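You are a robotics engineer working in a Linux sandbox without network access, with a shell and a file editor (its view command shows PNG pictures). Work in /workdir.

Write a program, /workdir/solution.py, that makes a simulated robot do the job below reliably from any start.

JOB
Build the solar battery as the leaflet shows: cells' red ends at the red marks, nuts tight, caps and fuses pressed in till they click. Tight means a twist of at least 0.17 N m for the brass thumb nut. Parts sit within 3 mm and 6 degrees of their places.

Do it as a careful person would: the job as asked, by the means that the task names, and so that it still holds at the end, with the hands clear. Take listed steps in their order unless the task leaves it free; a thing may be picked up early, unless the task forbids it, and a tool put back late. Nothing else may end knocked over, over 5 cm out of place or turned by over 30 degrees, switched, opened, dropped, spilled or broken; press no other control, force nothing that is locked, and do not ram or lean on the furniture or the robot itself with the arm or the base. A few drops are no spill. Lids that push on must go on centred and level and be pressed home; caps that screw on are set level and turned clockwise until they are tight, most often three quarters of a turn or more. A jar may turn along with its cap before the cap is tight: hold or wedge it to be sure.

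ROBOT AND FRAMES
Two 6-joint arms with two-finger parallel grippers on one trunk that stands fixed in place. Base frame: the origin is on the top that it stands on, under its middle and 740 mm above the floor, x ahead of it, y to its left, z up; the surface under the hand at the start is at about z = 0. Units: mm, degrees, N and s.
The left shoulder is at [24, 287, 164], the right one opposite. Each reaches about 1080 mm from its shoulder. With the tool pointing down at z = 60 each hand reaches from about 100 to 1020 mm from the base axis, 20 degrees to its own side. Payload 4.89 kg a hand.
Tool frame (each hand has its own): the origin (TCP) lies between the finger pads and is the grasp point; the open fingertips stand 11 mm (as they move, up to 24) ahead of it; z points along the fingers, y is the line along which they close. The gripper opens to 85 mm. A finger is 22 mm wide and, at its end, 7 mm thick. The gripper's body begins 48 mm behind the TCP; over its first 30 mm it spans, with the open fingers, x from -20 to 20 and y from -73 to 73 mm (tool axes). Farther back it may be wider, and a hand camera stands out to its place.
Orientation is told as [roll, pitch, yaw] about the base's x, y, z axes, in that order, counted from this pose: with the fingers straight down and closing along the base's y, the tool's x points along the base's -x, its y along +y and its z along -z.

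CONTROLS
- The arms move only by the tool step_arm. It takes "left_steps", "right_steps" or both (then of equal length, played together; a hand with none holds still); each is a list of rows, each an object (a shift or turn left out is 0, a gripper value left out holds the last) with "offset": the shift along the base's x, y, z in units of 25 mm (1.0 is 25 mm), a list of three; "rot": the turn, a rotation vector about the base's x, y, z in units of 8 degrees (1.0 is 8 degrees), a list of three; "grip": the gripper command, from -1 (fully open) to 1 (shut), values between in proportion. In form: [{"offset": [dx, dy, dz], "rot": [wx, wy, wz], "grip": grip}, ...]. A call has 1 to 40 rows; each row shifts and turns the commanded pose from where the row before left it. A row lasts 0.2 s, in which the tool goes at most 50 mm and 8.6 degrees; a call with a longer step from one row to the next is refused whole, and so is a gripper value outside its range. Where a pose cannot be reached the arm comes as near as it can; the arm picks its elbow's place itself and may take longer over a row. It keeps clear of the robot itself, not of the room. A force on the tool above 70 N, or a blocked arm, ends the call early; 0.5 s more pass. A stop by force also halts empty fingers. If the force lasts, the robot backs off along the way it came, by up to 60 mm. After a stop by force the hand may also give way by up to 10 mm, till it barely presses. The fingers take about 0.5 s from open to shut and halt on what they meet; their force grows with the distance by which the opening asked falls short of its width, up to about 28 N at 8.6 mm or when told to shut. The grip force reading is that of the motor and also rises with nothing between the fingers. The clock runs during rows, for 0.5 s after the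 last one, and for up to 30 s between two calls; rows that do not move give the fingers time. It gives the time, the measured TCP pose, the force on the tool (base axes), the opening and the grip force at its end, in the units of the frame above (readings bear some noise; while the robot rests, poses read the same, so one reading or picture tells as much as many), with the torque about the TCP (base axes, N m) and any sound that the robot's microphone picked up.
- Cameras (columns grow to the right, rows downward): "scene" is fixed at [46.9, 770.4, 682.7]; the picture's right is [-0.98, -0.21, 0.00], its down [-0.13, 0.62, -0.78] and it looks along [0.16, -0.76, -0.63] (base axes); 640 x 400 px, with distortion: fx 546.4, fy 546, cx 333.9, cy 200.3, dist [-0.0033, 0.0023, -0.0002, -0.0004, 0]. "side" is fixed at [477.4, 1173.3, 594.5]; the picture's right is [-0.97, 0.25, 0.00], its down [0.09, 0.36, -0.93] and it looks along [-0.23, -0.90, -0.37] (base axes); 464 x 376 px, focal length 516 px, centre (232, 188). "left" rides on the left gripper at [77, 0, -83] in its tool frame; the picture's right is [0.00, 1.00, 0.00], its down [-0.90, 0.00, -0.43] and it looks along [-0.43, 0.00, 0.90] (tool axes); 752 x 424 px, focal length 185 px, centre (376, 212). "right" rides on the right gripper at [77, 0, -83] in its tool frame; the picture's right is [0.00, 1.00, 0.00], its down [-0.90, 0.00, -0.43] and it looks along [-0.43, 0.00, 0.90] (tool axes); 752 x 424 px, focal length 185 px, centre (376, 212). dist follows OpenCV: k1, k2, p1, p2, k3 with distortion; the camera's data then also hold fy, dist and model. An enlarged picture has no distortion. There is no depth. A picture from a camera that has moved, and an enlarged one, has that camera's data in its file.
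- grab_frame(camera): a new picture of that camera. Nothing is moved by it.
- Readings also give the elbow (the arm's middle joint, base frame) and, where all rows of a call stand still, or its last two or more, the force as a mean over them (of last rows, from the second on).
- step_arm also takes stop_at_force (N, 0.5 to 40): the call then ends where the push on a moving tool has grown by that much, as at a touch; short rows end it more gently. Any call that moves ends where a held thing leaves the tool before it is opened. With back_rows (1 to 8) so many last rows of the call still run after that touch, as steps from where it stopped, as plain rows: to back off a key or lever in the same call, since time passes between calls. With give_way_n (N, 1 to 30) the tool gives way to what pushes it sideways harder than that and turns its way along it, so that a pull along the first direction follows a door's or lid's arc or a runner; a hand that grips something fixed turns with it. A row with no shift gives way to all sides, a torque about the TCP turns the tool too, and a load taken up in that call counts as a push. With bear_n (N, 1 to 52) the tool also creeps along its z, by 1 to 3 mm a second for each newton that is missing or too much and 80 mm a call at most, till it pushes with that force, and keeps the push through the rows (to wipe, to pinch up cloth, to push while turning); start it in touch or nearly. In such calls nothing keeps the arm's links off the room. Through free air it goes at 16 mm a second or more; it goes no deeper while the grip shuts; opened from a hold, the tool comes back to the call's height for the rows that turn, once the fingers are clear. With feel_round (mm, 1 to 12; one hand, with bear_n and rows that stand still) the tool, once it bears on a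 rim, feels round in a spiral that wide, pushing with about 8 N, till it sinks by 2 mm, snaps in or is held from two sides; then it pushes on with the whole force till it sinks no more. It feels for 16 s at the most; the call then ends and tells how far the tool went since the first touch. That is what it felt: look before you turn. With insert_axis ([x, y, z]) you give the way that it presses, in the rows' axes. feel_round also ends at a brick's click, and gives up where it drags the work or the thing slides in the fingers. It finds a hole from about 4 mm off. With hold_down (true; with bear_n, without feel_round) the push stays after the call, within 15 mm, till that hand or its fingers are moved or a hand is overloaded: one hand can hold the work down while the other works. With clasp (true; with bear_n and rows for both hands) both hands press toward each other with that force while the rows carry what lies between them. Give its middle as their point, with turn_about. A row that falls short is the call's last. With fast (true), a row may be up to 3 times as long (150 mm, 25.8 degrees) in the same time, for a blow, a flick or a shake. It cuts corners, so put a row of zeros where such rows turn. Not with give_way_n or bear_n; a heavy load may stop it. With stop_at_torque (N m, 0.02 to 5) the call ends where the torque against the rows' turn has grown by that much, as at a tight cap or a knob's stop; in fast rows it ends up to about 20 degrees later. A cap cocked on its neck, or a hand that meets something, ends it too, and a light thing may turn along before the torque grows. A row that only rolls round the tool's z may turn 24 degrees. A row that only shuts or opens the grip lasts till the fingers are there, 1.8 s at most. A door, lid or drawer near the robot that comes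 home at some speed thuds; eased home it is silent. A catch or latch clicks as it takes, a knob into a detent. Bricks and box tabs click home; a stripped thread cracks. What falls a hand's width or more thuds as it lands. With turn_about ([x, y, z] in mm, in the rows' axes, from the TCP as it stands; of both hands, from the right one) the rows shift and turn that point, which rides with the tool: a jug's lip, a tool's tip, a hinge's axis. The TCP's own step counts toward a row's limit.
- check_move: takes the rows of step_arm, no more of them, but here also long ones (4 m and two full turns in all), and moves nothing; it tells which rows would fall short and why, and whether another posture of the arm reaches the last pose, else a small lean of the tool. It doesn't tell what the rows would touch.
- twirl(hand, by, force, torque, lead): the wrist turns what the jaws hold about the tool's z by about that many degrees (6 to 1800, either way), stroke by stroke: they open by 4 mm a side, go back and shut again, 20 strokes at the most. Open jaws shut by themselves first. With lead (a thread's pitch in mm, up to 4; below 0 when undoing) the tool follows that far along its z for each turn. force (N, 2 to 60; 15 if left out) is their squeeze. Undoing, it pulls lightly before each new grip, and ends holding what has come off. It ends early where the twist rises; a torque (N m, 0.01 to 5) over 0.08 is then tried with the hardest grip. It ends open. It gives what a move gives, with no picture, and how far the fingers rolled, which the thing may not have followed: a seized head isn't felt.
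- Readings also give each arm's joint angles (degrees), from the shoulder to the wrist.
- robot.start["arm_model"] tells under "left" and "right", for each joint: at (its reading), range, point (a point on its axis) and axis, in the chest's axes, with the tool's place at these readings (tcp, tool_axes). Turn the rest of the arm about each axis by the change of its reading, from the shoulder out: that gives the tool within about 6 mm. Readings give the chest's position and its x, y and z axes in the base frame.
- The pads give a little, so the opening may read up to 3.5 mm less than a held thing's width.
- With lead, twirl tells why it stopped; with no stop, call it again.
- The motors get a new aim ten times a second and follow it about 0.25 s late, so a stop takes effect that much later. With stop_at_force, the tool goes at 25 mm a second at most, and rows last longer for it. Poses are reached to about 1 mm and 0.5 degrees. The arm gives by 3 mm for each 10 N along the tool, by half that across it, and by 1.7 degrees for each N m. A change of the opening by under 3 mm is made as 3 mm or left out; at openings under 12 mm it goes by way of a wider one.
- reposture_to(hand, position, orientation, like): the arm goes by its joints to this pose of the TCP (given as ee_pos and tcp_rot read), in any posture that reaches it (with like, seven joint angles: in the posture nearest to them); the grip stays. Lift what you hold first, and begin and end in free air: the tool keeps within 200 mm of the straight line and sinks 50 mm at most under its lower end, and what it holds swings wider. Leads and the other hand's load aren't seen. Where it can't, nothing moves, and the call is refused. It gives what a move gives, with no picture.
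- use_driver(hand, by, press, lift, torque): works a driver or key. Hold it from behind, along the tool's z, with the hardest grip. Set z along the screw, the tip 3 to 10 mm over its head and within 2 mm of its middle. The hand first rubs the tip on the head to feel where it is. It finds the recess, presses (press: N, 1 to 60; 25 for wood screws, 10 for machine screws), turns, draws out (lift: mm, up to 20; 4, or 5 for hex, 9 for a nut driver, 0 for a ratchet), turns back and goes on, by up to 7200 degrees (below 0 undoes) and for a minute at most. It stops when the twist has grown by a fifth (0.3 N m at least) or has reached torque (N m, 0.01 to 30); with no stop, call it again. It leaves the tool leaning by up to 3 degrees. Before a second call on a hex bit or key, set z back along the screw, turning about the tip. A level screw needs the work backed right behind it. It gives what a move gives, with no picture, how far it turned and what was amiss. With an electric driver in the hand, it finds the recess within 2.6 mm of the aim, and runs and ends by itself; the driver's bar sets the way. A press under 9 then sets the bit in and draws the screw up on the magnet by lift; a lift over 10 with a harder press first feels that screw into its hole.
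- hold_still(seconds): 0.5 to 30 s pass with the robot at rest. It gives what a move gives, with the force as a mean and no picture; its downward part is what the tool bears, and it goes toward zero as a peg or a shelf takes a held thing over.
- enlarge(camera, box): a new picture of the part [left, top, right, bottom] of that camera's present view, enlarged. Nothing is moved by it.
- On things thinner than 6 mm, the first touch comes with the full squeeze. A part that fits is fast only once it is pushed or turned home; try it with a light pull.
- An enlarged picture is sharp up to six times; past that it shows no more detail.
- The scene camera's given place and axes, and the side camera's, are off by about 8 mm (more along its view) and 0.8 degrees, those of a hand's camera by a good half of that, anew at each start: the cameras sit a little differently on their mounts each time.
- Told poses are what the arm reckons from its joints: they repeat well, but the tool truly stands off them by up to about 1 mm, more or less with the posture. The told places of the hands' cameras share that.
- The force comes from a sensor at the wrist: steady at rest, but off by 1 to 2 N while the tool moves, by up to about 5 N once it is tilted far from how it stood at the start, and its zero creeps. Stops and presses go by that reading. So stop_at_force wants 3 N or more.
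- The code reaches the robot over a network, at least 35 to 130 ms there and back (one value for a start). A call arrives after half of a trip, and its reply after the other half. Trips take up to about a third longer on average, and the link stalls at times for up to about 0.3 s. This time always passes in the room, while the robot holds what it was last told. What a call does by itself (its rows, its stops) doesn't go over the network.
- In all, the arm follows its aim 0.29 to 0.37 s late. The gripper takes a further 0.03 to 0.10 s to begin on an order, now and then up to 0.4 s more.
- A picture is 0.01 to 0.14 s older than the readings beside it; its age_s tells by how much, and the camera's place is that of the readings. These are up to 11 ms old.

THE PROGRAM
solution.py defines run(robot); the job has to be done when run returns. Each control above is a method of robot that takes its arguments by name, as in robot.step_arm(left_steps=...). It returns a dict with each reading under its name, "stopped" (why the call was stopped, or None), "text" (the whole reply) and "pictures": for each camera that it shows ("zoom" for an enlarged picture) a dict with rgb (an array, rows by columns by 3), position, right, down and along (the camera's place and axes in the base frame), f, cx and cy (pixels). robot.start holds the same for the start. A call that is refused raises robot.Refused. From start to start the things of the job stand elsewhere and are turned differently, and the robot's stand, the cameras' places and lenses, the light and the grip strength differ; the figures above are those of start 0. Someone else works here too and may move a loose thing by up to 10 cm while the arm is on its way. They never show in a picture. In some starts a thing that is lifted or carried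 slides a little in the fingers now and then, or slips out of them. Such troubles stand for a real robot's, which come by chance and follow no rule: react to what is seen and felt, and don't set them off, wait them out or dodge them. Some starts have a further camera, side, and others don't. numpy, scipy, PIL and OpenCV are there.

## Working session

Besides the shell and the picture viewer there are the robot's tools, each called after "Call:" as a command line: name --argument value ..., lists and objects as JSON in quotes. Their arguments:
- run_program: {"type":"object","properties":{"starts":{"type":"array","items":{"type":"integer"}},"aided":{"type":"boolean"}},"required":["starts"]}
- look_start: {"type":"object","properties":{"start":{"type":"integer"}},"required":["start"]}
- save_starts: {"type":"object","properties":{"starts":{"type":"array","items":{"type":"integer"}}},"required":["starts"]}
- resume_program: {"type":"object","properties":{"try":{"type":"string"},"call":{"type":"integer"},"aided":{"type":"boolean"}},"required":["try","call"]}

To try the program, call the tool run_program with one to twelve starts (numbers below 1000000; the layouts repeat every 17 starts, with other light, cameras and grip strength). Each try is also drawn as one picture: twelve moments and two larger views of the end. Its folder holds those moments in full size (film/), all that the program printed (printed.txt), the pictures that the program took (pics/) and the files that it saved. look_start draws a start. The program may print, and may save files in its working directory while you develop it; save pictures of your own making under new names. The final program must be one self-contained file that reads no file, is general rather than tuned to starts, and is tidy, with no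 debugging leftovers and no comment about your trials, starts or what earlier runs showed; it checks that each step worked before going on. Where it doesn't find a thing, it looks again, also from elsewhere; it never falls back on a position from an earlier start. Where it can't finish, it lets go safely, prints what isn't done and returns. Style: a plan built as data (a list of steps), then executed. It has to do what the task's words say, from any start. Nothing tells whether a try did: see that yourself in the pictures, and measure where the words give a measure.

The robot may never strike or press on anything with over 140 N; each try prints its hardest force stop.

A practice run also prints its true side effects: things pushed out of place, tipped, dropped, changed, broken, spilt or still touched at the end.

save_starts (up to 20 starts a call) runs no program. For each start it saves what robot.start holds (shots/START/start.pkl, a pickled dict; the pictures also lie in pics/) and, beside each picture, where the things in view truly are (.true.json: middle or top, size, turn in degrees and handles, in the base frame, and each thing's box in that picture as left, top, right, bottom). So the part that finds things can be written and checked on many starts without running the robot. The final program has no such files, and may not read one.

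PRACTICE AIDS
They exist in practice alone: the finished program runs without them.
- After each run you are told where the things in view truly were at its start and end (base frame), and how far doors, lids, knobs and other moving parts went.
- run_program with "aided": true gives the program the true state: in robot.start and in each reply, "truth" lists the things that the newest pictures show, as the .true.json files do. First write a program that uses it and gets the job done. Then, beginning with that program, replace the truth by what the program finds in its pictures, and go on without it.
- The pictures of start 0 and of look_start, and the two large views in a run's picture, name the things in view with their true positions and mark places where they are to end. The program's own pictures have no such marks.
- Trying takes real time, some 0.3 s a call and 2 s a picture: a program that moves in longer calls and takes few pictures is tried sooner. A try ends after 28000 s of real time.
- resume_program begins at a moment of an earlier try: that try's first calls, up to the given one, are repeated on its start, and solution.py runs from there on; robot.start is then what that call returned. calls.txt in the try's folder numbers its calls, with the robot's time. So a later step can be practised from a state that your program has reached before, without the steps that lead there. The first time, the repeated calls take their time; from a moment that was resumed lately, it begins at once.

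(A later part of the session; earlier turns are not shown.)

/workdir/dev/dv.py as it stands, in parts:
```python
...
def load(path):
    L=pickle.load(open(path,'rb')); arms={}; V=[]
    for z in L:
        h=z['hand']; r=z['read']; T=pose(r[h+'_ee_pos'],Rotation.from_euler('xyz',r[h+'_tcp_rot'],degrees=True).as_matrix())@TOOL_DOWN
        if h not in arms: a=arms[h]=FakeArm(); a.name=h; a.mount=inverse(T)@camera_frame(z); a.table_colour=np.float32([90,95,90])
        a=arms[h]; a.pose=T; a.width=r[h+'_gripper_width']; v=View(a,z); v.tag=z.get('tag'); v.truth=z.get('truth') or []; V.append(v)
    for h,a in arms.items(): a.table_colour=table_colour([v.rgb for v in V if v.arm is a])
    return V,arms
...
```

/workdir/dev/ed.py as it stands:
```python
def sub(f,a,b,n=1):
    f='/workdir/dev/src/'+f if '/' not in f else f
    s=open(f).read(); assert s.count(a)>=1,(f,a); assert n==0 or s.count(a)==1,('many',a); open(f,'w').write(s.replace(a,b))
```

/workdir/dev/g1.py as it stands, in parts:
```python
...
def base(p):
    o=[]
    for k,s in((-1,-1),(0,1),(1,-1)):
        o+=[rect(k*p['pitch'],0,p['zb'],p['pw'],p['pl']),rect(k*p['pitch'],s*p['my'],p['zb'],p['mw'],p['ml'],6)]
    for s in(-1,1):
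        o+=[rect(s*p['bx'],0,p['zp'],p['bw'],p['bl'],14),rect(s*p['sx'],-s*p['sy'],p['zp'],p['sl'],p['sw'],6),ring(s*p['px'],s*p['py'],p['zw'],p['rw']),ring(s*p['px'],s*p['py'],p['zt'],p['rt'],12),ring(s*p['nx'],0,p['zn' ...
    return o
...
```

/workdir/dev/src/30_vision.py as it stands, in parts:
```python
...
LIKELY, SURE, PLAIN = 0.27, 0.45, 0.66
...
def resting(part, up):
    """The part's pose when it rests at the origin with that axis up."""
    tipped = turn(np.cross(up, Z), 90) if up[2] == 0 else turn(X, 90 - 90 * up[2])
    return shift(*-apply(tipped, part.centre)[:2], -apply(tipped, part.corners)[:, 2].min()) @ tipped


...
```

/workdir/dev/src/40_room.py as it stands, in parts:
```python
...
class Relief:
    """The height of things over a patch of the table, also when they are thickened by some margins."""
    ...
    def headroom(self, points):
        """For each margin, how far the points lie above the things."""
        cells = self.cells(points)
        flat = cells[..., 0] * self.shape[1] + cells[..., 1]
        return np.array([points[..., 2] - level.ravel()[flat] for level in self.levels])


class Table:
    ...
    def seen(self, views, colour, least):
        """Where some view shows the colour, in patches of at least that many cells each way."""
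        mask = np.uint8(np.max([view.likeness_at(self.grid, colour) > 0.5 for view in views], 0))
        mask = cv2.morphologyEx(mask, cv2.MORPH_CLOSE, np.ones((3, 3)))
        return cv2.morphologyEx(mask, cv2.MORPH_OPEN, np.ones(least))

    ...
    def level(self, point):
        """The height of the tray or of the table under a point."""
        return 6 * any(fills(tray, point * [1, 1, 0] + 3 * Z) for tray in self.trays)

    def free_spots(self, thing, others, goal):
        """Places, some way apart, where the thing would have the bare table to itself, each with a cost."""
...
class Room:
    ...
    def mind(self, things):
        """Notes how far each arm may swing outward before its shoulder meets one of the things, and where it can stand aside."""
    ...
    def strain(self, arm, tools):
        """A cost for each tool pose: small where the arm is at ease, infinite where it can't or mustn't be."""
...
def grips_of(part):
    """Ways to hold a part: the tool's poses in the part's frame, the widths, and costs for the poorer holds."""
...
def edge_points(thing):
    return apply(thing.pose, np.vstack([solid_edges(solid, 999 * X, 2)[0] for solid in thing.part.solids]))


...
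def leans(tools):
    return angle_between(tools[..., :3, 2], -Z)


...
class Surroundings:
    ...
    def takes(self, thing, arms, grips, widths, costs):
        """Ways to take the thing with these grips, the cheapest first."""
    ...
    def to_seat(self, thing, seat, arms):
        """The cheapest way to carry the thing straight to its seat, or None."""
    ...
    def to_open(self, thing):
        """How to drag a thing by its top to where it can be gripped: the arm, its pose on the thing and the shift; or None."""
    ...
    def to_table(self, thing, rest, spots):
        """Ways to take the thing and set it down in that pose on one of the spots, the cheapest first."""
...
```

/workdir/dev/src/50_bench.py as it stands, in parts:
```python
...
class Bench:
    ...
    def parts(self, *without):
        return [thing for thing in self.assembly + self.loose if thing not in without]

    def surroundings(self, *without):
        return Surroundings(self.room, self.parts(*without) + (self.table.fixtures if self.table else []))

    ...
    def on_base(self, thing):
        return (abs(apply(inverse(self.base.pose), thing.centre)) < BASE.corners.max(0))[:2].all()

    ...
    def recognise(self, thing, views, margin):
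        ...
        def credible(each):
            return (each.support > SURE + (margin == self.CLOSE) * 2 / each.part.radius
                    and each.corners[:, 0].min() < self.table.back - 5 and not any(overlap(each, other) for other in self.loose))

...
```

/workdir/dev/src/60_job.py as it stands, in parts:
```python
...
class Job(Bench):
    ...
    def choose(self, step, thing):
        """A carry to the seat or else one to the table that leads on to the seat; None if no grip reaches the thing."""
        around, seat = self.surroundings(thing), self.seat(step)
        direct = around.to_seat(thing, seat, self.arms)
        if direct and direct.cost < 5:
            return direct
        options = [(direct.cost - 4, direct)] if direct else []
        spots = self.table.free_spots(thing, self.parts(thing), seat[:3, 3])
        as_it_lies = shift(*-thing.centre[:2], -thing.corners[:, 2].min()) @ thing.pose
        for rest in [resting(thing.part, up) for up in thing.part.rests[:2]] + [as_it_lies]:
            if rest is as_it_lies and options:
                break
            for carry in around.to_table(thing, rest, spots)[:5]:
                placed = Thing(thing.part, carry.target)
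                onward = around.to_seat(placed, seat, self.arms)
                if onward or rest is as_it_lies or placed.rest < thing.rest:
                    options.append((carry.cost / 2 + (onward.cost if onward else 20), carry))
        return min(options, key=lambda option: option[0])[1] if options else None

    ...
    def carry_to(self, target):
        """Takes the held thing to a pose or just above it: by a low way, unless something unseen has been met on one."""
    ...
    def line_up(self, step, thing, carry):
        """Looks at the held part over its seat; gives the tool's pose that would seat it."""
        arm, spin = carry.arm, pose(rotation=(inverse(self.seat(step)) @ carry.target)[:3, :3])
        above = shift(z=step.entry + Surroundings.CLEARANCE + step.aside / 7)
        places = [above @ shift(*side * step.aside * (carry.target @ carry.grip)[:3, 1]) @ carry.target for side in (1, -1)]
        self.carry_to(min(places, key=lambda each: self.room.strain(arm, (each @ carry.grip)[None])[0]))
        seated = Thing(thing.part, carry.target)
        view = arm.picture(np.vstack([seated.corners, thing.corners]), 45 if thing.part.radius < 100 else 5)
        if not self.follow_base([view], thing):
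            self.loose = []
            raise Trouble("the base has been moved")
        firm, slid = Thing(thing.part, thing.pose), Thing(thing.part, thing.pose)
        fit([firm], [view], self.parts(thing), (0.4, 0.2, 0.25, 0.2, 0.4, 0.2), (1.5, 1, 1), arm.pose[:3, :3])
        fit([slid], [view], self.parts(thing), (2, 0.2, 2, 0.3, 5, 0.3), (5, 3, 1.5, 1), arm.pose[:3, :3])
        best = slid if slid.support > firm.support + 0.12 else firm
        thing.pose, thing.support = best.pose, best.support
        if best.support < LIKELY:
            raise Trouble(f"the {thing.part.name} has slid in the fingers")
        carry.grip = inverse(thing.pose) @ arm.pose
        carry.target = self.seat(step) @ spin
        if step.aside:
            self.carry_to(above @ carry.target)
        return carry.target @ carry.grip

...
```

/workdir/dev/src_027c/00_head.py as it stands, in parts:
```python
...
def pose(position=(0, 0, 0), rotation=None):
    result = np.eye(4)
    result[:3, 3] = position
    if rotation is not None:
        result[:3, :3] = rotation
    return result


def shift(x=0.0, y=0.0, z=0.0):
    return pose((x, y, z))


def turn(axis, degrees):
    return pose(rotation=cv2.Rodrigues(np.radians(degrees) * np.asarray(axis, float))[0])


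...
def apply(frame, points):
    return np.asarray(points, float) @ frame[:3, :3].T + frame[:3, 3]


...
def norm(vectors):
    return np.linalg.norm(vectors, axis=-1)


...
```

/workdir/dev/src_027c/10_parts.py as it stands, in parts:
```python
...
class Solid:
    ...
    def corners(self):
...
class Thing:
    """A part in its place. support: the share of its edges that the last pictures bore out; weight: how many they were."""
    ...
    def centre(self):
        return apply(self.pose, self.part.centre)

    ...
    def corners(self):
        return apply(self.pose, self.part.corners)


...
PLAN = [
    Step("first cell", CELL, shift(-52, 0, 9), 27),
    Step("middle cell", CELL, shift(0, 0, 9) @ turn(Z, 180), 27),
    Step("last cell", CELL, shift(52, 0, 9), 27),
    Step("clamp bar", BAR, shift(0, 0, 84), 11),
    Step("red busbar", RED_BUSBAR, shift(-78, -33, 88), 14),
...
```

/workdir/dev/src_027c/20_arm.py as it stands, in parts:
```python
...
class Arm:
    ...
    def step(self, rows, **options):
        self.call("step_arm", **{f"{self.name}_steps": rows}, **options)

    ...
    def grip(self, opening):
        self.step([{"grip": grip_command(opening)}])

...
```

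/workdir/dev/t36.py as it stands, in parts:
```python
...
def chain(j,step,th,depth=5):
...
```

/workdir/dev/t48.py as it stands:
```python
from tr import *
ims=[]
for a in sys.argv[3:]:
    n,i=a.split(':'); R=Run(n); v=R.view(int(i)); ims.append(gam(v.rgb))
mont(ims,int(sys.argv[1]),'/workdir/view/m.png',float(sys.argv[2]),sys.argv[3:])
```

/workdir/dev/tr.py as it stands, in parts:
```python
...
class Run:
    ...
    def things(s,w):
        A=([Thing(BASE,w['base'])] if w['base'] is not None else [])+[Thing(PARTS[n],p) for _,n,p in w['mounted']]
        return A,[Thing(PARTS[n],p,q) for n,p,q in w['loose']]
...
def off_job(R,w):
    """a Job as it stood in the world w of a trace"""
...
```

```bash
cd /workdir/dev; cp -r src src_028; cat tr.py; cat trace.py; cat mk.sh; cat t36.py; cat st.sh f.sh; ls /workdir; ls /workdir/runs 2>/dev/null | tail -30
```

```text
"""load traces: R=Run('014_start0'); R.view(i); R.world(i) -> assembly, loose"""
from dv import *
PARTS={p.name:p for p in sum(FAMILIES,(BASE,))}
class FakeRobot: pass
class OffArm(Arm): pose=None; width=85
def off_arm(h,start):
    r=FakeRobot(); r.start=pickle.load(open(f'/workdir/shots/{start%17}/start.pkl','rb')); a=Arm(r,h); p=a.pose; a.__class__=OffArm; a.pose=p; return a
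class Run:
    def __init__(s,name):
        s.dir='/workdir/runs/'+name; d=pickle.load(open(s.dir+'/trace.pkl','rb')); s.V,s.E=d['views'],d['events']
        s.files=sorted(glob.glob(s.dir+'/pics/*_zoom.png'),key=lambda f:int(f.split('/')[-1].split('_')[0]))[-len(s.V):]
        w=s.E[-1][1]; s.arms={}
        for h in('left','right'): a=s.arms[h]=off_arm(h,int(name.split('start')[1].split('_')[0])); a.mount=w['mounts'][h]; a.table_colour=w['colours'][h]
    def view(s,i):
        d=s.V[i]; a=s.arms[d['hand']]; a.pose=d['tool']; a.width=d['width']
        v=View(a,dict(rgb=np.ascontiguousarray(cv2.imread(s.files[i])[...,::-1]),f=d['f'],cx=d['cx'],cy=d['cy'])); v.by=d['by']; return v
    def things(s,w):
        A=([Thing(BASE,w['base'])] if w['base'] is not None else [])+[Thing(PARTS[n],p) for _,n,p in w['mounted']]
        return A,[Thing(PARTS[n],p,q) for n,p,q in w['loose']]
    def before(s,i): return s.things(s.V[i]['world'])
    def after(s,i):
        return s.things(next((w for n,w in s.E if w['nviews']>i),s.E[-1][1]))
def show(R,idx,cols=2,k=1,over=True,out='/workdir/view/m.png',scale=1):
    ims=[]
    for i in idx:
        v=R.view(i); A,L=R.after(i); ims.append(draw(v,A+L if over else [],k))
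    mont(ims,cols,out,scale,[f'{i} {R.V[i]["by"]} {R.V[i]["hand"]}' for i in idx])
def off_job(R,w):
    """a Job as it stood in the world w of a trace"""
    r=FakeRobot(); r.start=pickle.load(open(f'/workdir/shots/{int(R.dir.split("start")[-1].split("_")[0])%17}/start.pkl','rb')); j=Job(r)
    for a in j.arms: a.mount=w['mounts'][a.name]; a.table_colour=w['colours'][a.name]
    A,j.loose=R.things(w); j.base=A[0]; j.mounted={next(s for s in PLAN if s.label==l):t for (l,_,_),t in zip(w['mounted'],A[1:])}
    V=[]
    for i,v in enumerate(R.V):
        if v['by']!='sweep': break
        V.append(R.view(i))
    j.table=Table(V); j.room.sides=w['sides']; j.room.mind(A); return j
if __name__=='__main__':
    a=sys.argv; show(Run(a[1]),[int(i) for i in a[2].split(',')],int(a[3]),1,len(a)<6,scale=float(a[4]) if len(a)>4 else 1)


# ================================================================ dev tracer (not part of the final program)
import pickle, time, traceback, os
_T = {'views': [], 'events': [], 'calls': 0, 't0': time.time(), 'job': None}
_log = open('trace.txt', 'w')
def P(*a, out=False):
    line = ' '.join(np.array2string(np.round(x, 1), separator=',', suppress_small=True).replace(' ', '') if isinstance(x, np.ndarray) else f'{x:.2f}' if isinstance(x, (float, np.floating)) else str(x) for x in a)
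    _log.write(f"[c{_T['calls']} v{len(_T['views'])}] {line}\n"); _log.flush()
    if out: print(f"[c{_T['calls']}] " + line)
def D(t): return f"{t.part.name}({t.centre[0]:.1f},{t.centre[1]:.1f},{t.centre[2]:.1f} t{t.tilt:.0f} y{np.degrees(np.arctan2(t.pose[1,0],t.pose[0,0])):.0f} q{t.support:.2f})"
def _world():
    j = _T['job']
    return dict(base=j.base and j.base.pose, mounted=[(s.label, t.part.name, t.pose) for s, t in j.mounted.items()], loose=[(t.part.name, t.pose, t.support) for t in j.loose],
                mounts={a.name: a.mount for a in j.arms}, colours={a.name: a.table_colour for a in j.arms}, shunned={a.name: list(a.shunned) for a in j.arms},
                fixtures=[(t.part.name, [(s.colour, s.centre, s.half) for s in t.part.solids], t.pose) for t in j.table.fixtures] if j.table else [], sides=j.room.sides, span=j.span,
                calls=_T['calls'], nviews=len(_T['views']))
def _dump(): pickle.dump({k: _T[k] for k in ('views', 'events')}, open('trace.pkl', 'wb'))
def _wrap(cls, name, after=None, before=None):
    f = getattr(cls, name)
    def g(self, *a, **k):
        if before: before(self, *a, **k)
        t = time.process_time()
        try: r = f(self, *a, **k)
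        except Trouble as e:
            P('  !', name, e); raise
        except Exception:
            if name == 'attempt': P('EXC', traceback.format_exc()[-1200:], out=True)
            raise
        finally:
            if cls is not Arm: _T['events'].append((name, _world()))
        if after: after(self, r, time.process_time() - t, *a, **k)
        return r
    setattr(cls, name, g)
_view_init = View.__init__
def _vi(self, arm, picture):
    _view_init(self, arm, picture); _T['calls'] += 1
    _T['views'].append(dict(call=_T['calls'], hand=arm.name, tool=self.tool, width=arm.width, f=picture['f'], cx=picture['cx'], cy=picture['cy'], world=_world(), by=traceback.extract_stack()[-3].name,
                            told=inverse(arm.pose) @ camera_frame(picture)))
View.__init__ = _vi
def _called(arm, r, t, control, **k):
    _T['calls'] += 1; r = arm.reply; n = arm.name
    extra = [l.replace('the force on the tool changed by as much as was asked', 'FORCE')[:170] for l in r['text'].split('\n') if not l.startswith(('left_', 'right_', 'chest', 'clock', 'left joints', 'right joints'))]
    opts = {a: b for a, b in k.items() if not a.endswith('steps') and a not in ('insert_axis', 'hand')}
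    P('    ', n[0], control[:5], len(k.get(n + '_steps', [])), opts or '', np.array(r[n + '_ee_pos']), np.array(r[n + '_tcp_rot']), 'F', np.array(r[n + '_ft_force']), 'w', r[n + '_gripper_width'], *extra)
_wrap(Arm, 'call', _called)
_wrap(Arm, 'reaches', lambda a, r, t, tools: (_T.update(calls=_T['calls'] + 1), r or P('  refused', a.name, tools[-1][:3, 3], a.robot.check_move(**{a.name + '_steps': a.rows(tools, 4000, 360)})['text'][:200], _T.update(calls=_T['calls'] + 1))))
_wrap(Job, 'survey', lambda j, r, t: P('survey', f'cpu{t:.0f}', D(j.base), 'back', j.table.back, len(j.table.fixtures), '\n   ' + '\n   '.join(D(x) for x in j.loose)))
_wrap(Job, 'calibrate', lambda j, r, t, a: P('calibrate', a.name, a.calibrated, step_between([v for v in _T['views'] if v['hand'] == a.name][0]['told'], a.mount) * 1, D(j.base)))
_wrap(Job, 'attempt', lambda j, r, t, s: (P('attempt done', r, f'cpu{t:.0f}'), _dump()), lambda j, s: (P('==', s.label), _dump()))
_wrap(Job, 'inspect', lambda j, r, t, th, *a: P('  inspect', D(th), '->', D(r), f'cpu{t:.1f}'))
_wrap(Job, 'choose', lambda j, r, t, s, th: P('  choose None') if r is None else P('  choose', r.arm.name, 'cost', r.cost, 'staged' * r.staged, 'lean', float(leans(th.pose @ r.grip)), float(leans(r.target @ r.grip)), 'open', r.opening, 'to', r.target[:3, 3], f'cpu{t:.1f}'))
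_wrap(Job, 'pick', lambda j, r, t, th, c: P('  picked', D(th), 'w', c.arm.width))
def _pre_line(j, s, th, c): _T['grip'], _T['base'] = c.grip, j.base.pose
_wrap(Job, 'line_up', lambda j, r, t, s, th, c: P('  line_up base', step_between(_T['base'], j.base.pose), j.base.support, 'inhand', step_between(inverse(_T['grip']), inverse(c.grip)), th.support, 'tool', r[:3, 3]), _pre_line)
_wrap(Job, 'check', lambda j, r, t, s, th, a=None: P('  check', r, th.support, 'base', step_between(_T['base'], j.base.pose), j.base.support), lambda j, *a: _T.update(base=j.base.pose))
_wrap(Job, 'drag', lambda j, r, t, th: P('  drag', r, D(th), f'cpu{t:.1f}'))
_wrap(Job, 'seek', lambda j, r, t, s, th: P('  seek done', len(j.loose)), lambda j, s, th: P('  seek', D(th)))
_rng = None
_carry_to, _move = Job.carry_to, Arm.follow
def _ct(j, target):
    global _rng
    if 'DEV_DROP' in globals() and not _T.get('recovering'):
        _rng = _rng or np.random.default_rng(int(abs(j.base.pose[0, 3]) * 1e4))
        key = (len(j.mounted), 'n')
        if _T.get(key, 0) < 2 and _rng.random() < DEV_DROP: _T['drop'] = True; _T[key] = _T.get(key, 0) + 1
    try: return _carry_to(j, target)
    finally: _T['drop'] = False
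def _mv(arm, tools, pace=45, **k):
    if _T.get('drop') and pace == 30 and _T['job'].held and _T['job'].held[1].arm is arm:
        _T['drop'] = False
        rows = arm.rows(tools, 30, 8.2); left = np.cumsum([25 * norm(np.array(r['offset'])) for r in rows][::-1])[::-1]
        at = left[0] * _rng.random() if _rng.random() < 0.7 else min(left[0], 170) * _rng.random()
        cut = int(np.clip((left > at).sum(), 1, len(rows) - 1)); rows = rows[:cut + 2]
        rows[cut - 1]['grip'] = grip_command(arm.width + 12)
        P('  INJECT', at, left[0])
        for i in range(0, len(rows), 40): arm.step(rows[i:i + 40], stop_at_force=30)
        arm.aim, arm.landings = arm.pose, 1
        arm.grip(0)
        raise Trouble('what was held has slipped out')
    return _move(arm, tools, pace, **k)
Job.carry_to, Arm.follow = _ct, _mv
_recover, _install = Job.put_back, Job.install
def _rec(j):
    _T['recovering'] = True
    try: return _recover(j)
    finally: _T['recovering'] = False
def _ins(j, s):
    r = _install(j, s)
    if not r and 'DEV_DROP' in globals(): P('FAILED', s.label, out=True); j.put_back(); return s.part is not CELL
    return r
Job.put_back, Job.install = _rec, _ins
_run, _init = run, Job.__init__
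def _ji(self, robot): _T['job'] = self; _init(self, robot)
Job.__init__ = _ji
def run(robot):
    if 'DEV_STEPS' in globals(): PLAN[:] = [PLAN[i] for i in DEV_STEPS]
    try: _run(robot)
    except BaseException:
        P(traceback.format_exc()[-1500:], out=True)
    finally:
        _dump(); import resource
        P('real', round(time.time() - _T['t0']), 'cpu', round(time.process_time()), 'MB', resource.getrusage(resource.RUSAGE_SELF).ru_maxrss // 1024, 'robot', max(a.reply['clock'] for a in _T['job'].arms), out=True)
#!/bin/sh
# mk.sh [steps] [drop probability]: dev build with tracer
cd /workdir; cat dev/src/*.py dev/trace.py > solution.py; [ -n "$1" ] && echo "DEV_STEPS=$1" >> solution.py; [ -n "$2" ] && echo "DEV_DROP=$2" >> solution.py; python3 -m py_compile solution.py
"""planner regression: every choose event of runs, with noise; chain until the seat is reached"""
from tr import *
import glob,time
rng=np.random.default_rng(int(sys.argv[2]) if len(sys.argv)>2 else 0)
def chain(j,step,th,depth=5):
    out=[]
    for _ in range(depth):
        c=j.choose(step,th)
        if c is None:
            way=j.surroundings(th).to_open(th)
            if way is None: return out+['NONE']
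            out.append(f'drag{norm(way[2]):.0f}/{leans(way[1]):.0f}'); th.pose=shift(*way[2])@th.pose
        elif c.staged: out.append(f'stage{c.cost:.1f}/w{c.width:.0f}'); th.pose=shift(z=-Thing(th.part,c.target).corners[:,2].min())@c.target
        else: return out+[f'seat{c.cost:.1f}']
    return out+['LOOP']
if __name__=='__main__':
  for d in sorted(glob.glob('/workdir/runs/'+sys.argv[1])):
    name=d.split('/')[-1]; R=Run(name); j=None; seen=set()
    for n,w in R.E:
        if n!='choose' or len(w['mounted']) in seen: continue
        seen.add(len(w['mounted'])); nm,p,q=w['loose'][-1]
        if j is None: j=off_job(R,w)
        A,j.loose=R.things(w); j.base=A[0]; j.mounted={next(s for s in PLAN if s.label==l):t for (l,_,_),t in zip(w['mounted'],A[1:])}
        th=j.loose[-1]; step=PLAN[len(j.mounted)]
        if th.part is not step.part or (th.part in (CELL,) and th.tilt<5): continue
        j.room.mind(j.assembly+[Thing(step.part,j.seat(step))])
        th.pose=moved(th.pose,rng.normal(size=6)*[.7,.7,.4,1,1,2]); c0=th.centre; t0=th.tilt; t=time.time()
        r=chain(j,step,th)
        if len(r)>2 or not r[-1].startswith('seat') or 'drag' in r[0] or float(r[-1][4:])>8: print(name[9:],'L',int(name[9:])%17,step.label,c0.round(),round(t0),r,round(time.time()-t,1),flush=True)
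#!/bin/sh
# st.sh RUN [from-pattern] : trace without calls/survey lists
grep -v '^\[[^]]*\]      ' /workdir/runs/$1/trace.txt | grep -v '^   \|attempt done True\|! attempt' | sed -n "/${2:-c0}/,\$p" | cut -c1-${3:-190}
#!/bin/bash
# f.sh RUN "label" [filter] [width]: the trace of one step without calls
grep -v "step_\|twirl" /workdir/runs/$1/trace.txt | awk -v s="== $2" '/== /{p=index($0,s)} p' | cut -c1-${4:-150} | grep -v "^   [a-z]\|attempt done\|== \|! attempt\|! carry_to" | eval ${3:-cat}
__pycache__
dev
pics
runs
shots
solution.py
start0
view
026_start135
026_start136
026_start137
026_start139
026_start143
026_start147
027_start148
027_start149
027_start150
027_start151
027_start152
027_start153
027_start154
027_start155
027_start156
027_start157
027_start158
027_start159
028_start160
028_start161
028_start162
028_start163
028_start164
028_start165
028_start166
028_start167
028_start168
028_start169
028_start170
028_start171
```

```bash
cd /workdir/dev; ./f.sh 028_start161 "last cell" "cat" 150 | head -50; ./st.sh 028_start161 c0 150 | grep -n "FAILED\|==" | uniq -c -f 3 | head -20
```

```text
[c210 v52]   inspect cell(426.0,407.0,45.0 t0 y98 q0.74) -> cell(426.0,406.9,44.8 t0 y98 q0.77) cpu1.2
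[c210 v52]   choose left cost 1.45  lean 0.01 0.03 open 50.00 to [291.8,-76.8,9.1] cpu0.1
[c216 v53]   picked cell(426.1,406.5,44.8 t0 y98 q0.84) w 34.00
[c217 v53]   ! line_up what was held has slipped out
[c218 v53]   seek cell(426.3,407.0,75.0 t0 y98 q0.84)
[c231 v57]   inspect cell(426.3,407.0,45.2 t0 y98 q0.84) -> cell(434.6,359.4,26.1 t97 y-90 q0.83) cpu3.0
[c231 v57]   seek done 19
[c237 v59]   inspect cell(434.6,359.4,26.1 t97 y-90 q0.83) -> cell(434.5,359.5,26.2 t97 y-87 q0.79) cpu2.1
[c237 v59]   choose left cost 5.18 staged lean 6.93 6.93 open 85 to [314.8,577.1,26.1] cpu0.4
[c243 v60]   picked cell(434.4,359.6,25.8 t97 y-87 q0.81) w 75.20
[c247 v60]   seek cell(345.8,534.0,51.2 t97 y-60 q0.81)
[c254 v62]   inspect cell(345.8,534.0,20.8 t97 y-60 q0.81) -> cell(353.5,527.6,17.0 t90 y-61 q0.77) cpu1.6
[c254 v62]   seek done 19
[c260 v64]   inspect cell(353.5,527.6,17.0 t90 y-61 q0.77) -> cell(353.3,527.7,16.8 t90 y-59 q0.77) cpu3.5
[c260 v64]   choose left cost 3.93 staged lean 0.09 0.09 open 85 to [376.2,598.4,17.2] cpu0.3
[c266 v65]   picked cell(353.5,527.7,16.1 t91 y-83 q0.74) w 75.20
[c268 v65]   INJECT 43.48 56.76
[c271 v65]   seek cell(370.7,539.2,47.3 t91 y-76 q0.74)
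[c278 v67]   inspect cell(370.7,539.2,17.6 t91 y-76 q0.74) -> cell(364.9,537.3,17.0 t90 y-80 q0.74) cpu3.0
[c278 v67]   seek done 19
[c284 v69]   inspect cell(364.9,537.3,17.0 t90 y-80 q0.74) -> cell(364.9,537.1,17.0 t90 y-54 q0.76) cpu3.9
[c284 v69]   choose left cost 3.95 staged lean 0.10 0.10 open 85 to [394.4,597.2,17.2] cpu0.3
[c290 v70]   picked cell(365.4,537.4,16.5 t91 y-69 q0.77) w 75.20
[c303 v72]   inspect cell(419.9,559.5,17.3 t90 y-124 q0.77) -> cell(420.3,558.8,17.4 t90 y-58 q0.72) cpu2.8
[c303 v72]   choose left cost 3.81 staged lean 0.07 0.07 open 85 to [299.3,559.6,17.2] cpu0.4
[c309 v73]   picked cell(420.3,558.6,16.9 t91 y-58 q0.76) w 74.80
[c322 v75]   inspect cell(340.2,540.5,17.7 t90 y64 q0.76) -> cell(341.6,539.9,17.0 t90 y-39 q0.79) cpu2.0
[c322 v75]   choose left cost 3.93 staged lean 0.08 0.08 open 85 to [374.7,597.4,17.2] cpu0.3
[c328 v76]   picked cell(341.4,540.5,16.3 t91 y-45 q0.75) w 75.20
[c341 v78]   inspect cell(400.3,560.3,17.4 t90 y-59 q0.75) -> cell(400.6,559.0,16.8 t90 y-46 q0.76) cpu1.8
[c341 v78]   choose left cost 3.79 staged lean 0.10 0.10 open 85 to [299.5,560.,17.2] cpu0.3
[c347 v79]   picked cell(400.6,558.9,16.6 t91 y-68 q0.76) w 74.80
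[c360 v81]   inspect cell(339.7,540.0,17.5 t90 y166 q0.76) -> cell(340.4,540.0,17.0 t90 y-16 q0.76) cpu2.6
[c360 v81]   choose left cost 3.93 staged lean 0.08 0.08 open 85 to [374.8,597.4,17.2] cpu0.3
[c366 v82]   picked cell(340.5,540.4,16.3 t91 y-42 q0.75) w 75.20
[c379 v84]   inspect cell(399.7,560.1,17.0 t90 y-28 q0.75) -> cell(400.3,558.9,16.8 t90 y-71 q0.75) cpu1.5
[c379 v84]   choose left cost 3.79 staged lean 0.08 0.08 open 85 to [299.4,559.8,17.2] cpu0.3
[c385 v85]   picked cell(400.5,559.1,16.6 t91 y-70 q0.74) w 74.80
[c398 v87]   inspect cell(339.5,540.6,17.3 t90 y-85 q0.74) -> cell(340.2,539.9,17.0 t90 y-28 q0.76) cpu1.9
[c398 v87]   choose left cost 3.93 staged lean 0.07 0.07 open 85 to [374.5,597.3,17.2] cpu0.3
[c404 v88]   picked cell(340.6,539.8,16.7 t91 y-48 q0.76) w 74.80
[c417 v90]   inspect cell(400.3,559.6,17.3 t90 y-54 q0.76) -> cell(400.5,558.9,17.1 t90 y-57 q0.76) cpu2.4
[c417 v90]   choose left cost 3.79 staged lean 0.09 0.09 open 85 to [299.2,559.4,17.2] cpu0.3
[c423 v91]   picked cell(400.7,559.6,16.5 t91 y-64 q0.76) w 75.20
[c436 v93]   inspect cell(339.9,540.6,17.3 t90 y-52 q0.76) -> cell(340.1,539.9,17.1 t90 y-30 q0.78) cpu1.7
[c436 v93]   choose left cost 3.93 staged lean 0.08 0.08 open 85 to [374.6,597.3,17.2] cpu0.3
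[c442 v94]   picked cell(340.1,540.4,16.5 t91 y-46 q0.78) w 75.20
[c455 v96]   inspect cell(400.5,560.3,17.2 t90 y-79 q0.78) -> cell(400.7,559.8,17.3 t90 y-65 q0.75) cpu1.6
[c455 v96]   choose left cost 3.79 staged lean 0.08 0.08 open 85 to [299.4,559.7,17.2] cpu0.3
[c461 v97]   picked cell(401.2,559.4,16.7 t91 y-63 q0.76) w 75.20
      3 1:[c0 v0] == first cell
      1 28:[c175 v44] == middle cell
     15 34:[c204 v50] == last cell
```

```bash
cd /workdir/dev; cat > t61.py <<'E'
"""why choose() loops: t61.py RUN callmin step"""
from tr import *
import time
R=Run(sys.argv[1]); w=next(w for n,w in R.E if n=='choose' and w['calls']>=int(sys.argv[2])); j=off_job(R,w)
th=j.loose[-1]; step=PLAN[int(sys.argv[3])]; j.room.mind(j.assembly+[Thing(step.part,j.seat(step))])
print(th.part.name,th.centre.round(),th.pose[:3,:3].round(2), 'base',j.base.centre.round())
around,seat=j.surroundings(th),j.seat(step)
spots=j.table.free_spots(th,j.parts(th),seat[:3,3]); print([(s[:2].round().tolist(),round(c,1)) for s,c in spots])
for up in th.part.rests:
    t=time.time(); cs=around.to_table(th,resting(th.part,up),spots); print(up,len(cs),round(time.time()-t,1))
    for c in cs[:5]:
        on=around.to_seat(Thing(th.part,c.target),seat,j.arms)
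        print('   ',c.arm.name,round(c.cost,1),c.width,round(leans(th.pose@c.grip)),round(leans(c.target@c.grip)),c.target[:3,3].round(),'onward',on and round(on.cost,1))
tk=around.takes(th,j.arms,*grips_of(th.part)); print(len(tk))
for c in tk[:400:20]: print(c.arm.name,round(c.cost,1),c.width,round(leans(th.pose@c.grip)),c.grip[:3,2].round(2))
E
python3 t61.py 028_start161 300 2; python3 t48.py 2 0.8 028_start161:71 028_start161:74
```

```text
cell [420. 559.  17.] [[ 0.   -0.83  0.56]
 [-0.   -0.56 -0.83]
 [ 1.   -0.   -0.  ]] base [343. -85.  51.]
[([340.0, 540.0], np.float64(2.6)), ([240.0, 500.0], np.float64(3.2)), ([480.0, 560.0], np.float64(3.4)), ([400.0, 620.0], np.float64(4.3)), ([140.0, -580.0], np.float64(4.4)), ([140.0, -700.0], np.float64(5.0))]
[0. 0. 1.] 0 0.1
[0. 1. 0.] 0 0.0
[-0. -1. -0.] 4 0.3
    left 9.6 76.0 30 60 [295. 540.  50.] onward None
    left 10.4 76.0 30 60 [441. 583.  50.] onward None
    left 11.2 76.0 30 60 [355. 620.  50.] onward None
    left 13.6 76.0 30 60 [217. 461.  50.] onward 6.8
[1. 0. 0.] 3 0.3
    left 3.8 76.0 0 0 [301. 563.  17.] onward None
    left 4.6 76.0 0 0 [457. 599.  17.] onward None
    left 5.5 76.0 0 0 [361. 643.  17.] onward None
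[-1. -0. -0.] 0 0.0
86
left 0.3 76.0 0 [-1.  0.  0.]
left 2.1 76.0 15 [-0.97 -0.26  0.  ]
left 3.0 76.0 15 [-0.97  0.26  0.  ]
left 3.8 76.0 15 [-0.97  0.26  0.  ]
left 6.2 76.0 60 [-0.5   0.87  0.  ]
```

View /workdir/view/m.png

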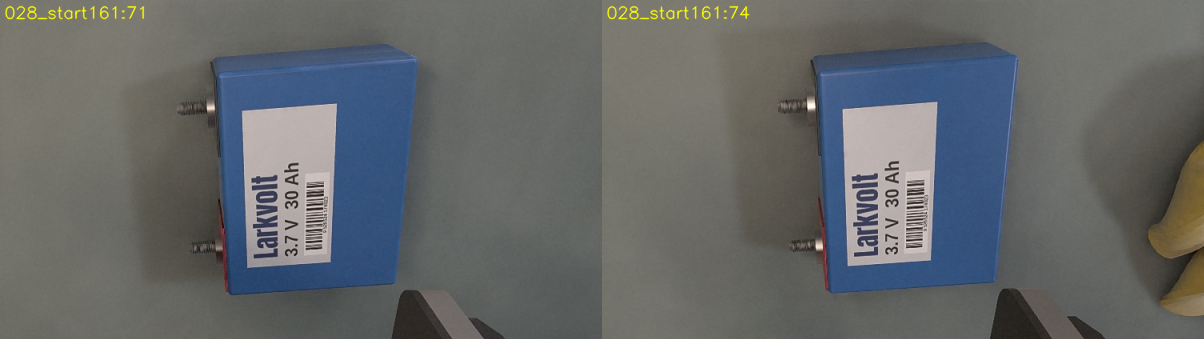

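```bash
cd /workdir/dev; cat ed.py; cat > /tmp/e.py <<'E'
from ed import sub
sub('src/50_bench.py','''            return (each.support > SURE + (margin == self.CLOSE) * 2 / each.part.radius
                    and each''','''            return (each.support > SURE + (margin == self.CLOSE) * 2 / each.part.radius and each.centre[2] < 155
                    and each''')
sub('src/60_job.py','''for up in thing.part.rests[:2]] + [as_it_lies]''','''for up in thing.part.rests[:max(2, thing.rest)]] + [as_it_lies]''')
sub('src/60_job.py','''        self.carry_to(min(places, key=lambda each: self.room.strain(arm, (each @ carry.grip)[None])[0]))
''','''        costs = [self.room.strain(arm, (place @ carry.grip)[None])[0] + norm(place[:3, 3] - thing.centre) / 100
                 + 2 * (apply(place, thing.part.corners)[:, 0].max() > self.table.back) for place in places]
        self.carry_to(places[np.argmin(costs)])
''')
E
PYTHONPATH=. python3 /tmp/e.py
cat > t62.py <<'E'
"""planner completeness for fallen parts on the table: t62.py GLOB seed part-substring [per]"""
from tr import *
import glob,time,collections
from t36 import chain
rng=np.random.default_rng(int(sys.argv[2])); per=int(sys.argv[4]) if len(sys.argv)>4 else 1
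tally=collections.defaultdict(lambda:[0,0,0])
for d in sorted(glob.glob('/workdir/runs/'+sys.argv[1])):
    name=d.split('/')[-1]; R=Run(name); j=None; seen=set()
    for n,w in R.E:
        if n!='choose' or len(w['mounted']) in seen or len(w['mounted']) in (0,1,5,6,7,8,9,11,12,13,14,17): continue
        seen.add(len(w['mounted'])); step=PLAN[len(w['mounted'])]
        if sys.argv[3] not in step.part.name: continue
        if j is None: j=off_job(R,w)
        A,j.loose=R.things(w); j.base=A[0]; j.mounted={next(s for s in PLAN if s.label==l):t for (l,_,_),t in zip(w['mounted'],A[1:])}
        th=j.loose[-1]
        if th.part is not step.part: continue
        j.room.mind(j.assembly+[Thing(step.part,j.seat(step))]); a,b=th.centre,j.seat(step)[:3,3]
        rel=Relief(j.parts(th)+j.table.fixtures,(-100,-1200),(900,1400),2,(0,))
        for k,up in list(enumerate(th.part.rests))*per:
            for _ in range(200):
                p=(a+rng.random()*(b-a)+rng.normal(0,40,3))*[1,1,0]
                th.pose=shift(p[0],p[1],j.table.level(p))@turn(Z,rng.uniform(0,360))@resting(th.part,up)
                if rel.headroom(edge_points(th))[0].min()>-0.5 and not j.on_base(th) and th.corners[:,0].max()<j.table.back: break
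            else: continue
            p0=th.pose.copy(); t=time.time(); r=chain(j,step,th,7); ok=r[-1].startswith('seat')
            T=tally[th.part.name,k]; T[0]+=1; T[1]+=ok; T[2]+=len(r)
            if not ok or len(r)>4: print(name,step.label,'rest',k,p[:2].round(),r,round(time.time()-t,1),flush=True); pickle.dump((name,w,p0),open(f'/tmp/pl_{name}_{len(w["mounted"])}_{k}.pkl','wb'))
for k,v in sorted(tally.items()): print(k,f'{v[1]}/{v[0]} steps {v[2]/v[0]:.1f}')
E
(time python3 t62.py '027_start1[45][0-9]' 1 cell 2 > /tmp/o1.txt 2>&1) 2>/tmp/tt1 & (time python3 t62.py '027_start15[0-7]' 2 u 1 > /tmp/o2.txt 2>&1) 2>/tmp/tt2; wait; cat /tmp/o1.txt /tmp/o2.txt /tmp/tt1 /tmp/tt2
```

```text
def sub(f,a,b,n=1):
    f='/workdir/dev/src/'+f if '/' not in f else f
    s=open(f).read(); assert s.count(a)>=1,(f,a); assert n==0 or s.count(a)==1,('many',a); open(f,'w').write(s.replace(a,b))
('cell', 0) 24/24 steps 1.0
('cell', 1) 24/24 steps 1.7
('cell', 2) 24/24 steps 1.7
('cell', 3) 24/24 steps 2.1
('cell', 4) 24/24 steps 2.2
027_start151 red busbar rest 2 [292. 209.] ['stage9.0/w70', 'stage2.4/w10', 'stage2.3/w10', 'stage2.4/w10', 'stage2.3/w10', 'stage2.4/w10', 'stage2.3/w10', 'LOOP'] 17.4
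027_start152 red busbar rest 2 [440.  55.] ['stage1.7/w19', 'stage1.4/w19', 'stage9.3/w70', 'stage9.8/w70', 'seat0.7'] 5.8
027_start155 red busbar rest 1 [245.  -2.] ['NONE'] 4.8
('green fuse', 0) 8/8 steps 1.8
('green fuse', 1) 8/8 steps 1.6
('green fuse', 2) 8/8 steps 1.0
('green fuse', 3) 8/8 steps 2.1
('guard', 0) 8/8 steps 1.0
('red busbar', 0) 8/8 steps 1.0
('red busbar', 1) 7/8 steps 2.1
('red busbar', 2) 7/8 steps 4.2
('thumb nut', 0) 8/8 steps 1.0
('thumb nut', 1) 8/8 steps 1.2
('thumb nut', 2) 8/8 steps 2.0

real	6m27.601s
user	6m8.968s
sys	0m11.737s

real	3m26.153s
user	3m21.222s
sys	0m1.961s
```

```bash
cd /workdir/dev; cat > t63.py <<'E'
"""details of a failed planner case: t63.py /tmp/pl_….pkl [steps]"""
from tr import *
import time
name,w,p0=pickle.load(open(sys.argv[1],'rb')); R=Run(name); j=off_job(R,w); th=j.loose[-1]; step=PLAN[len(j.mounted)]; th.pose=p0
j.room.mind(j.assembly+[Thing(step.part,j.seat(step))])
for k in range(int(sys.argv[2]) if len(sys.argv)>2 else 3):
    print('---',th.part.name,th.centre.round(),'rest',th.rest,th.pose[:3,0].round(2), 'base',j.base.centre.round())
    around,seat=j.surroundings(th),j.seat(step)
    spots=j.table.free_spots(th,j.parts(th),seat[:3,3]); print([(s[:2].round().tolist(),round(float(c),1)) for s,c in spots])
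    for up in th.part.rests:
        t=time.time(); cs=around.to_table(th,resting(th.part,up),spots); print(up,len(cs),round(time.time()-t,1))
        for c in cs[:3]:
            on=around.to_seat(Thing(th.part,c.target),seat,j.arms)
            print('   ',c.arm.name,round(c.cost,1),c.width,round(leans(th.pose@c.grip)),round(leans(c.target@c.grip)),c.target[:3,3].round(),c.target[:3,0].round(2),'onward',on and round(on.cost,1))
    c=j.choose(step,th)
    if c is None: print('None',j.surroundings(th).to_open(th)); break
    if not c.staged: break
    th.pose=shift(z=-Thing(th.part,c.target).corners[:,2].min())@c.target
E
ls /tmp/pl_*; python3 t63.py /tmp/pl_027_start151_4_2.pkl 3; python3 t63.py /tmp/pl_027_start152_4_2.pkl 4;  python3 t63.py /tmp/pl_027_start155_4_1.pkl 3
```

```text
/tmp/pl_027_start151_4_2.pkl
/tmp/pl_027_start152_4_2.pkl
/tmp/pl_027_start155_4_1.pkl
--- red busbar [292. 209.  11.] rest 2 [ 0.59 -0.81  0.  ] base [383. -69.  51.]
[([200.0, -120.0], 1.4), ([180.0, -20.0], 1.5), ([120.0, -180.0], 1.8), ([120.0, -280.0], 2.4), ([120.0, 220.0], 2.6), ([380.0, 480.0], 2.9), ([280.0, 480.0], 2.9), ([480.0, 480.0], 2.9), ([160.0, -580.0], 3.1), ([380.0, 580.0], 3.4)]
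[0. 0. 1.] 0 0.2
[0. 1. 0.] 7 0.5
    right 9.0 70.0 30 60 [ 195. -120.   10.] [0. 1. 0.] onward None
    right 9.0 70.0 30 60 [178. -16.  10.] [0.87 0.5  0.  ] onward None
    right 9.4 70.0 30 60 [ 115. -180.   10.] [0. 1. 0.] onward None
[-0. -0. -1.] 5 0.6
    left 1.7 19.0 0 0 [ 200. -120.   10.] [ 0.5  -0.87  0.  ] onward None
    left 1.8 19.0 0 0 [180. -20.  10.] [ 0.5  -0.87  0.  ] onward None
    left 3.2 19.0 0 0 [380. 480.  10.] [0.87 0.5  0.  ] onward None
--- red busbar [ 200. -120.   10.] rest 1 [0. 1. 0.] base [383. -69.  51.]
[([180.0, -60.0], 1.2), ([160.0, -160.0], 1.2), ([120.0, -260.0], 1.6), ([120.0, 20.0], 1.6), ([160.0, -580.0], 2.7), ([120.0, 220.0], 2.8), ([140.0, -680.0], 3.2), ([380.0, 480.0], 3.3), ([280.0, 480.0], 3.3), ([480.0, 480.0], 3.3)]
[0. 0. 1.] 0 0.5
[0. 1. 0.] 6 1.0
    left 2.4 10.0 0 0 [176. -62.  10.] [-0.5   0.87  0.  ] onward None
    right 2.5 10.0 0 0 [ 160. -165.   10.] [-1.  0.  0.] onward None
    left 2.8 10.0 0 0 [116.  18.  10.] [-0.5   0.87  0.  ] onward None
[-0. -0. -1.] 8 0.4
    right 8.0 70.0 30 60 [180. -60.  11.] [-1.  0.  0.] onward None
    right 8.0 70.0 30 60 [ 160. -160.   11.] [-0.87  0.5   0.  ] onward None
    right 8.5 70.0 30 60 [120.  20.  11.] [0.87 0.5  0.  ] onward None
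--- red busbar [180. -60.  10.] rest 1 [-0.5   0.87  0.  ] base [383. -69.  51.]
[([200.0, -120.0], 1.1), ([140.0, -20.0], 1.4), ([120.0, -180.0], 1.5), ([120.0, -280.0], 2.0), ([120.0, 220.0], 2.7), ([160.0, -580.0], 2.8), ([360.0, 480.0], 3.2), ([460.0, 480.0], 3.3), ([140.0, -680.0], 3.3), ([260.0, 480.0], 3.3)]
[0. 0. 1.] 0 0.4
[0. 1. 0.] 5 1.0
    left 2.3 10.0 0 0 [ 196. -122.   10.] [-0.5   0.87  0.  ] onward None
    right 2.6 10.0 0 0 [136. -18.  10.] [0.5  0.87 0.  ] onward None
    left 4.4 10.0 0 0 [362. 476.  10.] [-0.87 -0.5   0.  ] onward None
[-0. -0. -1.] 10 0.5
    right 7.9 70.0 30 60 [ 200. -120.   11.] [-1.  0.  0.] onward None
    right 8.2 70.0 30 60 [140. -20.  11.] [-0.87 -0.5   0.  ] onward None
    right 8.3 70.0 30 60 [ 120. -180.   11.] [-1.  0.  0.] onward None
--- red busbar [440.  55.   5.] rest 2 [-0.99  0.12  0.  ] base [328. -50.  51.]
[([140.0, -100.0], 1.4), ([120.0, 0.0], 1.6), ([120.0, -200.0], 1.6), ([480.0, 20.0], 2.3), ([140.0, -300.0], 2.6), ([120.0, 200.0], 2.9), ([380.0, 480.0], 3.0), ([480.0, 480.0], 3.0), ([280.0, 480.0], 3.0), ([140.0, -560.0], 3.1)]
[0. 0. 1.] 0 0.3
[0. 1. 0.] 0 0.1
[-0. -0. -1.] 5 0.6
    right 1.7 19.0 0 0 [ 140. -100.   10.] [0.5  0.87 0.  ] onward None
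    right 1.9 19.0 0 0 [120.   0.  10.] [0.5  0.87 0.  ] onward None
    right 2.6 19.0 0 0 [480.  20.  10.] [0.87 0.5  0.  ] onward None
--- red busbar [ 140. -100.    5.] rest 2 [0.6 0.8 0. ] base [328. -50.  51.]
[([140.0, -160.0], 1.0), ([140.0, -40.0], 1.2), ([120.0, -260.0], 1.5), ([120.0, 60.0], 2.1), ([480.0, 20.0], 2.7), ([140.0, -560.0], 2.8), ([120.0, 200.0], 2.9), ([300.0, 480.0], 3.2), ([400.0, 480.0], 3.3), ([200.0, 500.0], 3.4)]
[0. 0. 1.] 0 0.0
[0. 1. 0.] 0 0.5
[-0. -0. -1.] 5 0.6
    right 1.4 19.0 0 0 [ 140. -160.   10.] [0.87 0.5  0.  ] onward None
    right 1.5 19.0 0 0 [140. -40.  10.] [0.5  0.87 0.  ] onward None
    left 2.4 19.0 0 0 [120.  60.  10.] [-0.5   0.87  0.  ] onward None
--- red busbar [ 140. -160.    5.] rest 2 [0.6 0.8 0. ] base [328. -50.  51.]
[([140.0, -100.0], 1.0), ([120.0, -220.0], 1.2), ([120.0, 0.0], 1.4), ([480.0, 20.0], 2.7), ([140.0, -320.0], 2.7), ([140.0, -560.0], 2.8), ([120.0, 200.0], 2.9), ([320.0, 480.0], 3.3), ([220.0, 480.0], 3.3), ([420.0, 480.0], 3.3)]
[0. 0. 1.] 0 0.0
[0. 1. 0.] 5 0.4
    right 9.3 70.0 30 60 [118.   4.  10.] [-0.87 -0.5   0.  ] onward None
    right 9.4 70.0 30 60 [ 135. -100.   10.] [-0. -1.  0.] onward None
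    right 12.1 70.0 30 60 [ 122. -216.   10.] [-0.87  0.5   0.  ] onward None
[-0. -0. -1.] 7 0.6
    right 1.4 19.0 0 0 [ 140. -100.   10.] [0.5  0.87 0.  ] onward None
    right 1.7 19.0 0 0 [120.   0.  10.] [0.5  0.87 0.  ] onward None
    right 3.0 19.0 0 0 [480.  20.  10.] [0.87 0.5  0.  ] onward None
--- red busbar [120.   0.  10.] rest 1 [-0.87 -0.5   0.  ] base [328. -50.  51.]
[([140.0, -80.0], 1.1), ([140.0, -180.0], 1.2), ([120.0, -280.0], 1.8), ([120.0, 60.0], 2.0), ([480.0, 20.0], 2.7), ([120.0, 200.0], 2.7), ([140.0, -560.0], 3.0), ([300.0, 480.0], 3.1), ([400.0, 480.0], 3.2), ([200.0, 500.0], 3.2)]
[0. 0. 1.] 8 0.5
    right 9.8 70.0 30 60 [140. -80.   5.] [-1.  0.  0.] onward 0.7
    right 10.8 70.0 30 60 [120.  60.   5.] [0.87 0.5  0.  ] onward 0.7
    right 13.9 70.0 30 60 [ 140. -180.    5.] [-1.  0.  0.] onward 0.8
[0. 1. 0.] 5 1.1
    left 2.3 10.0 0 0 [136. -82.  10.] [ 0.5  -0.87  0.  ] onward None
    right 2.5 10.0 0 0 [ 135. -180.   10.] [-0. -1.  0.] onward None
    left 3.2 10.0 0 0 [116.  58.  10.] [ 0.5  -0.87  0.  ] onward None
[-0. -0. -1.] 6 0.5
    left 8.2 70.0 30 60 [140. -80.  11.] [-0.5   0.87  0.  ] onward None
    left 8.8 70.0 30 60 [120.  60.  11.] [-0.87 -0.5   0.  ] onward None
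    left 10.0 70.0 30 60 [400. 480.  11.] [ 0.5  -0.87  0.  ] onward None
--- red busbar [245.  -2.  10.] rest 1 [ 0.97 -0.26  0.  ] base [337. -74.  51.]
[([120.0, -240.0], 1.2), ([120.0, 60.0], 1.8), ([140.0, -560.0], 2.6), ([260.0, 480.0], 3.0), ([360.0, 480.0], 3.0), ([460.0, 480.0], 3.2), ([360.0, 580.0], 3.5), ([460.0, 580.0], 3.7), ([520.0, -600.0], 3.8), ([160.0, -660.0], 4.1)]
[0. 0. 1.] 0 0.2
[0. 1. 0.] 0 0.5
[-0. -0. -1.] 0 0.1
None None
```

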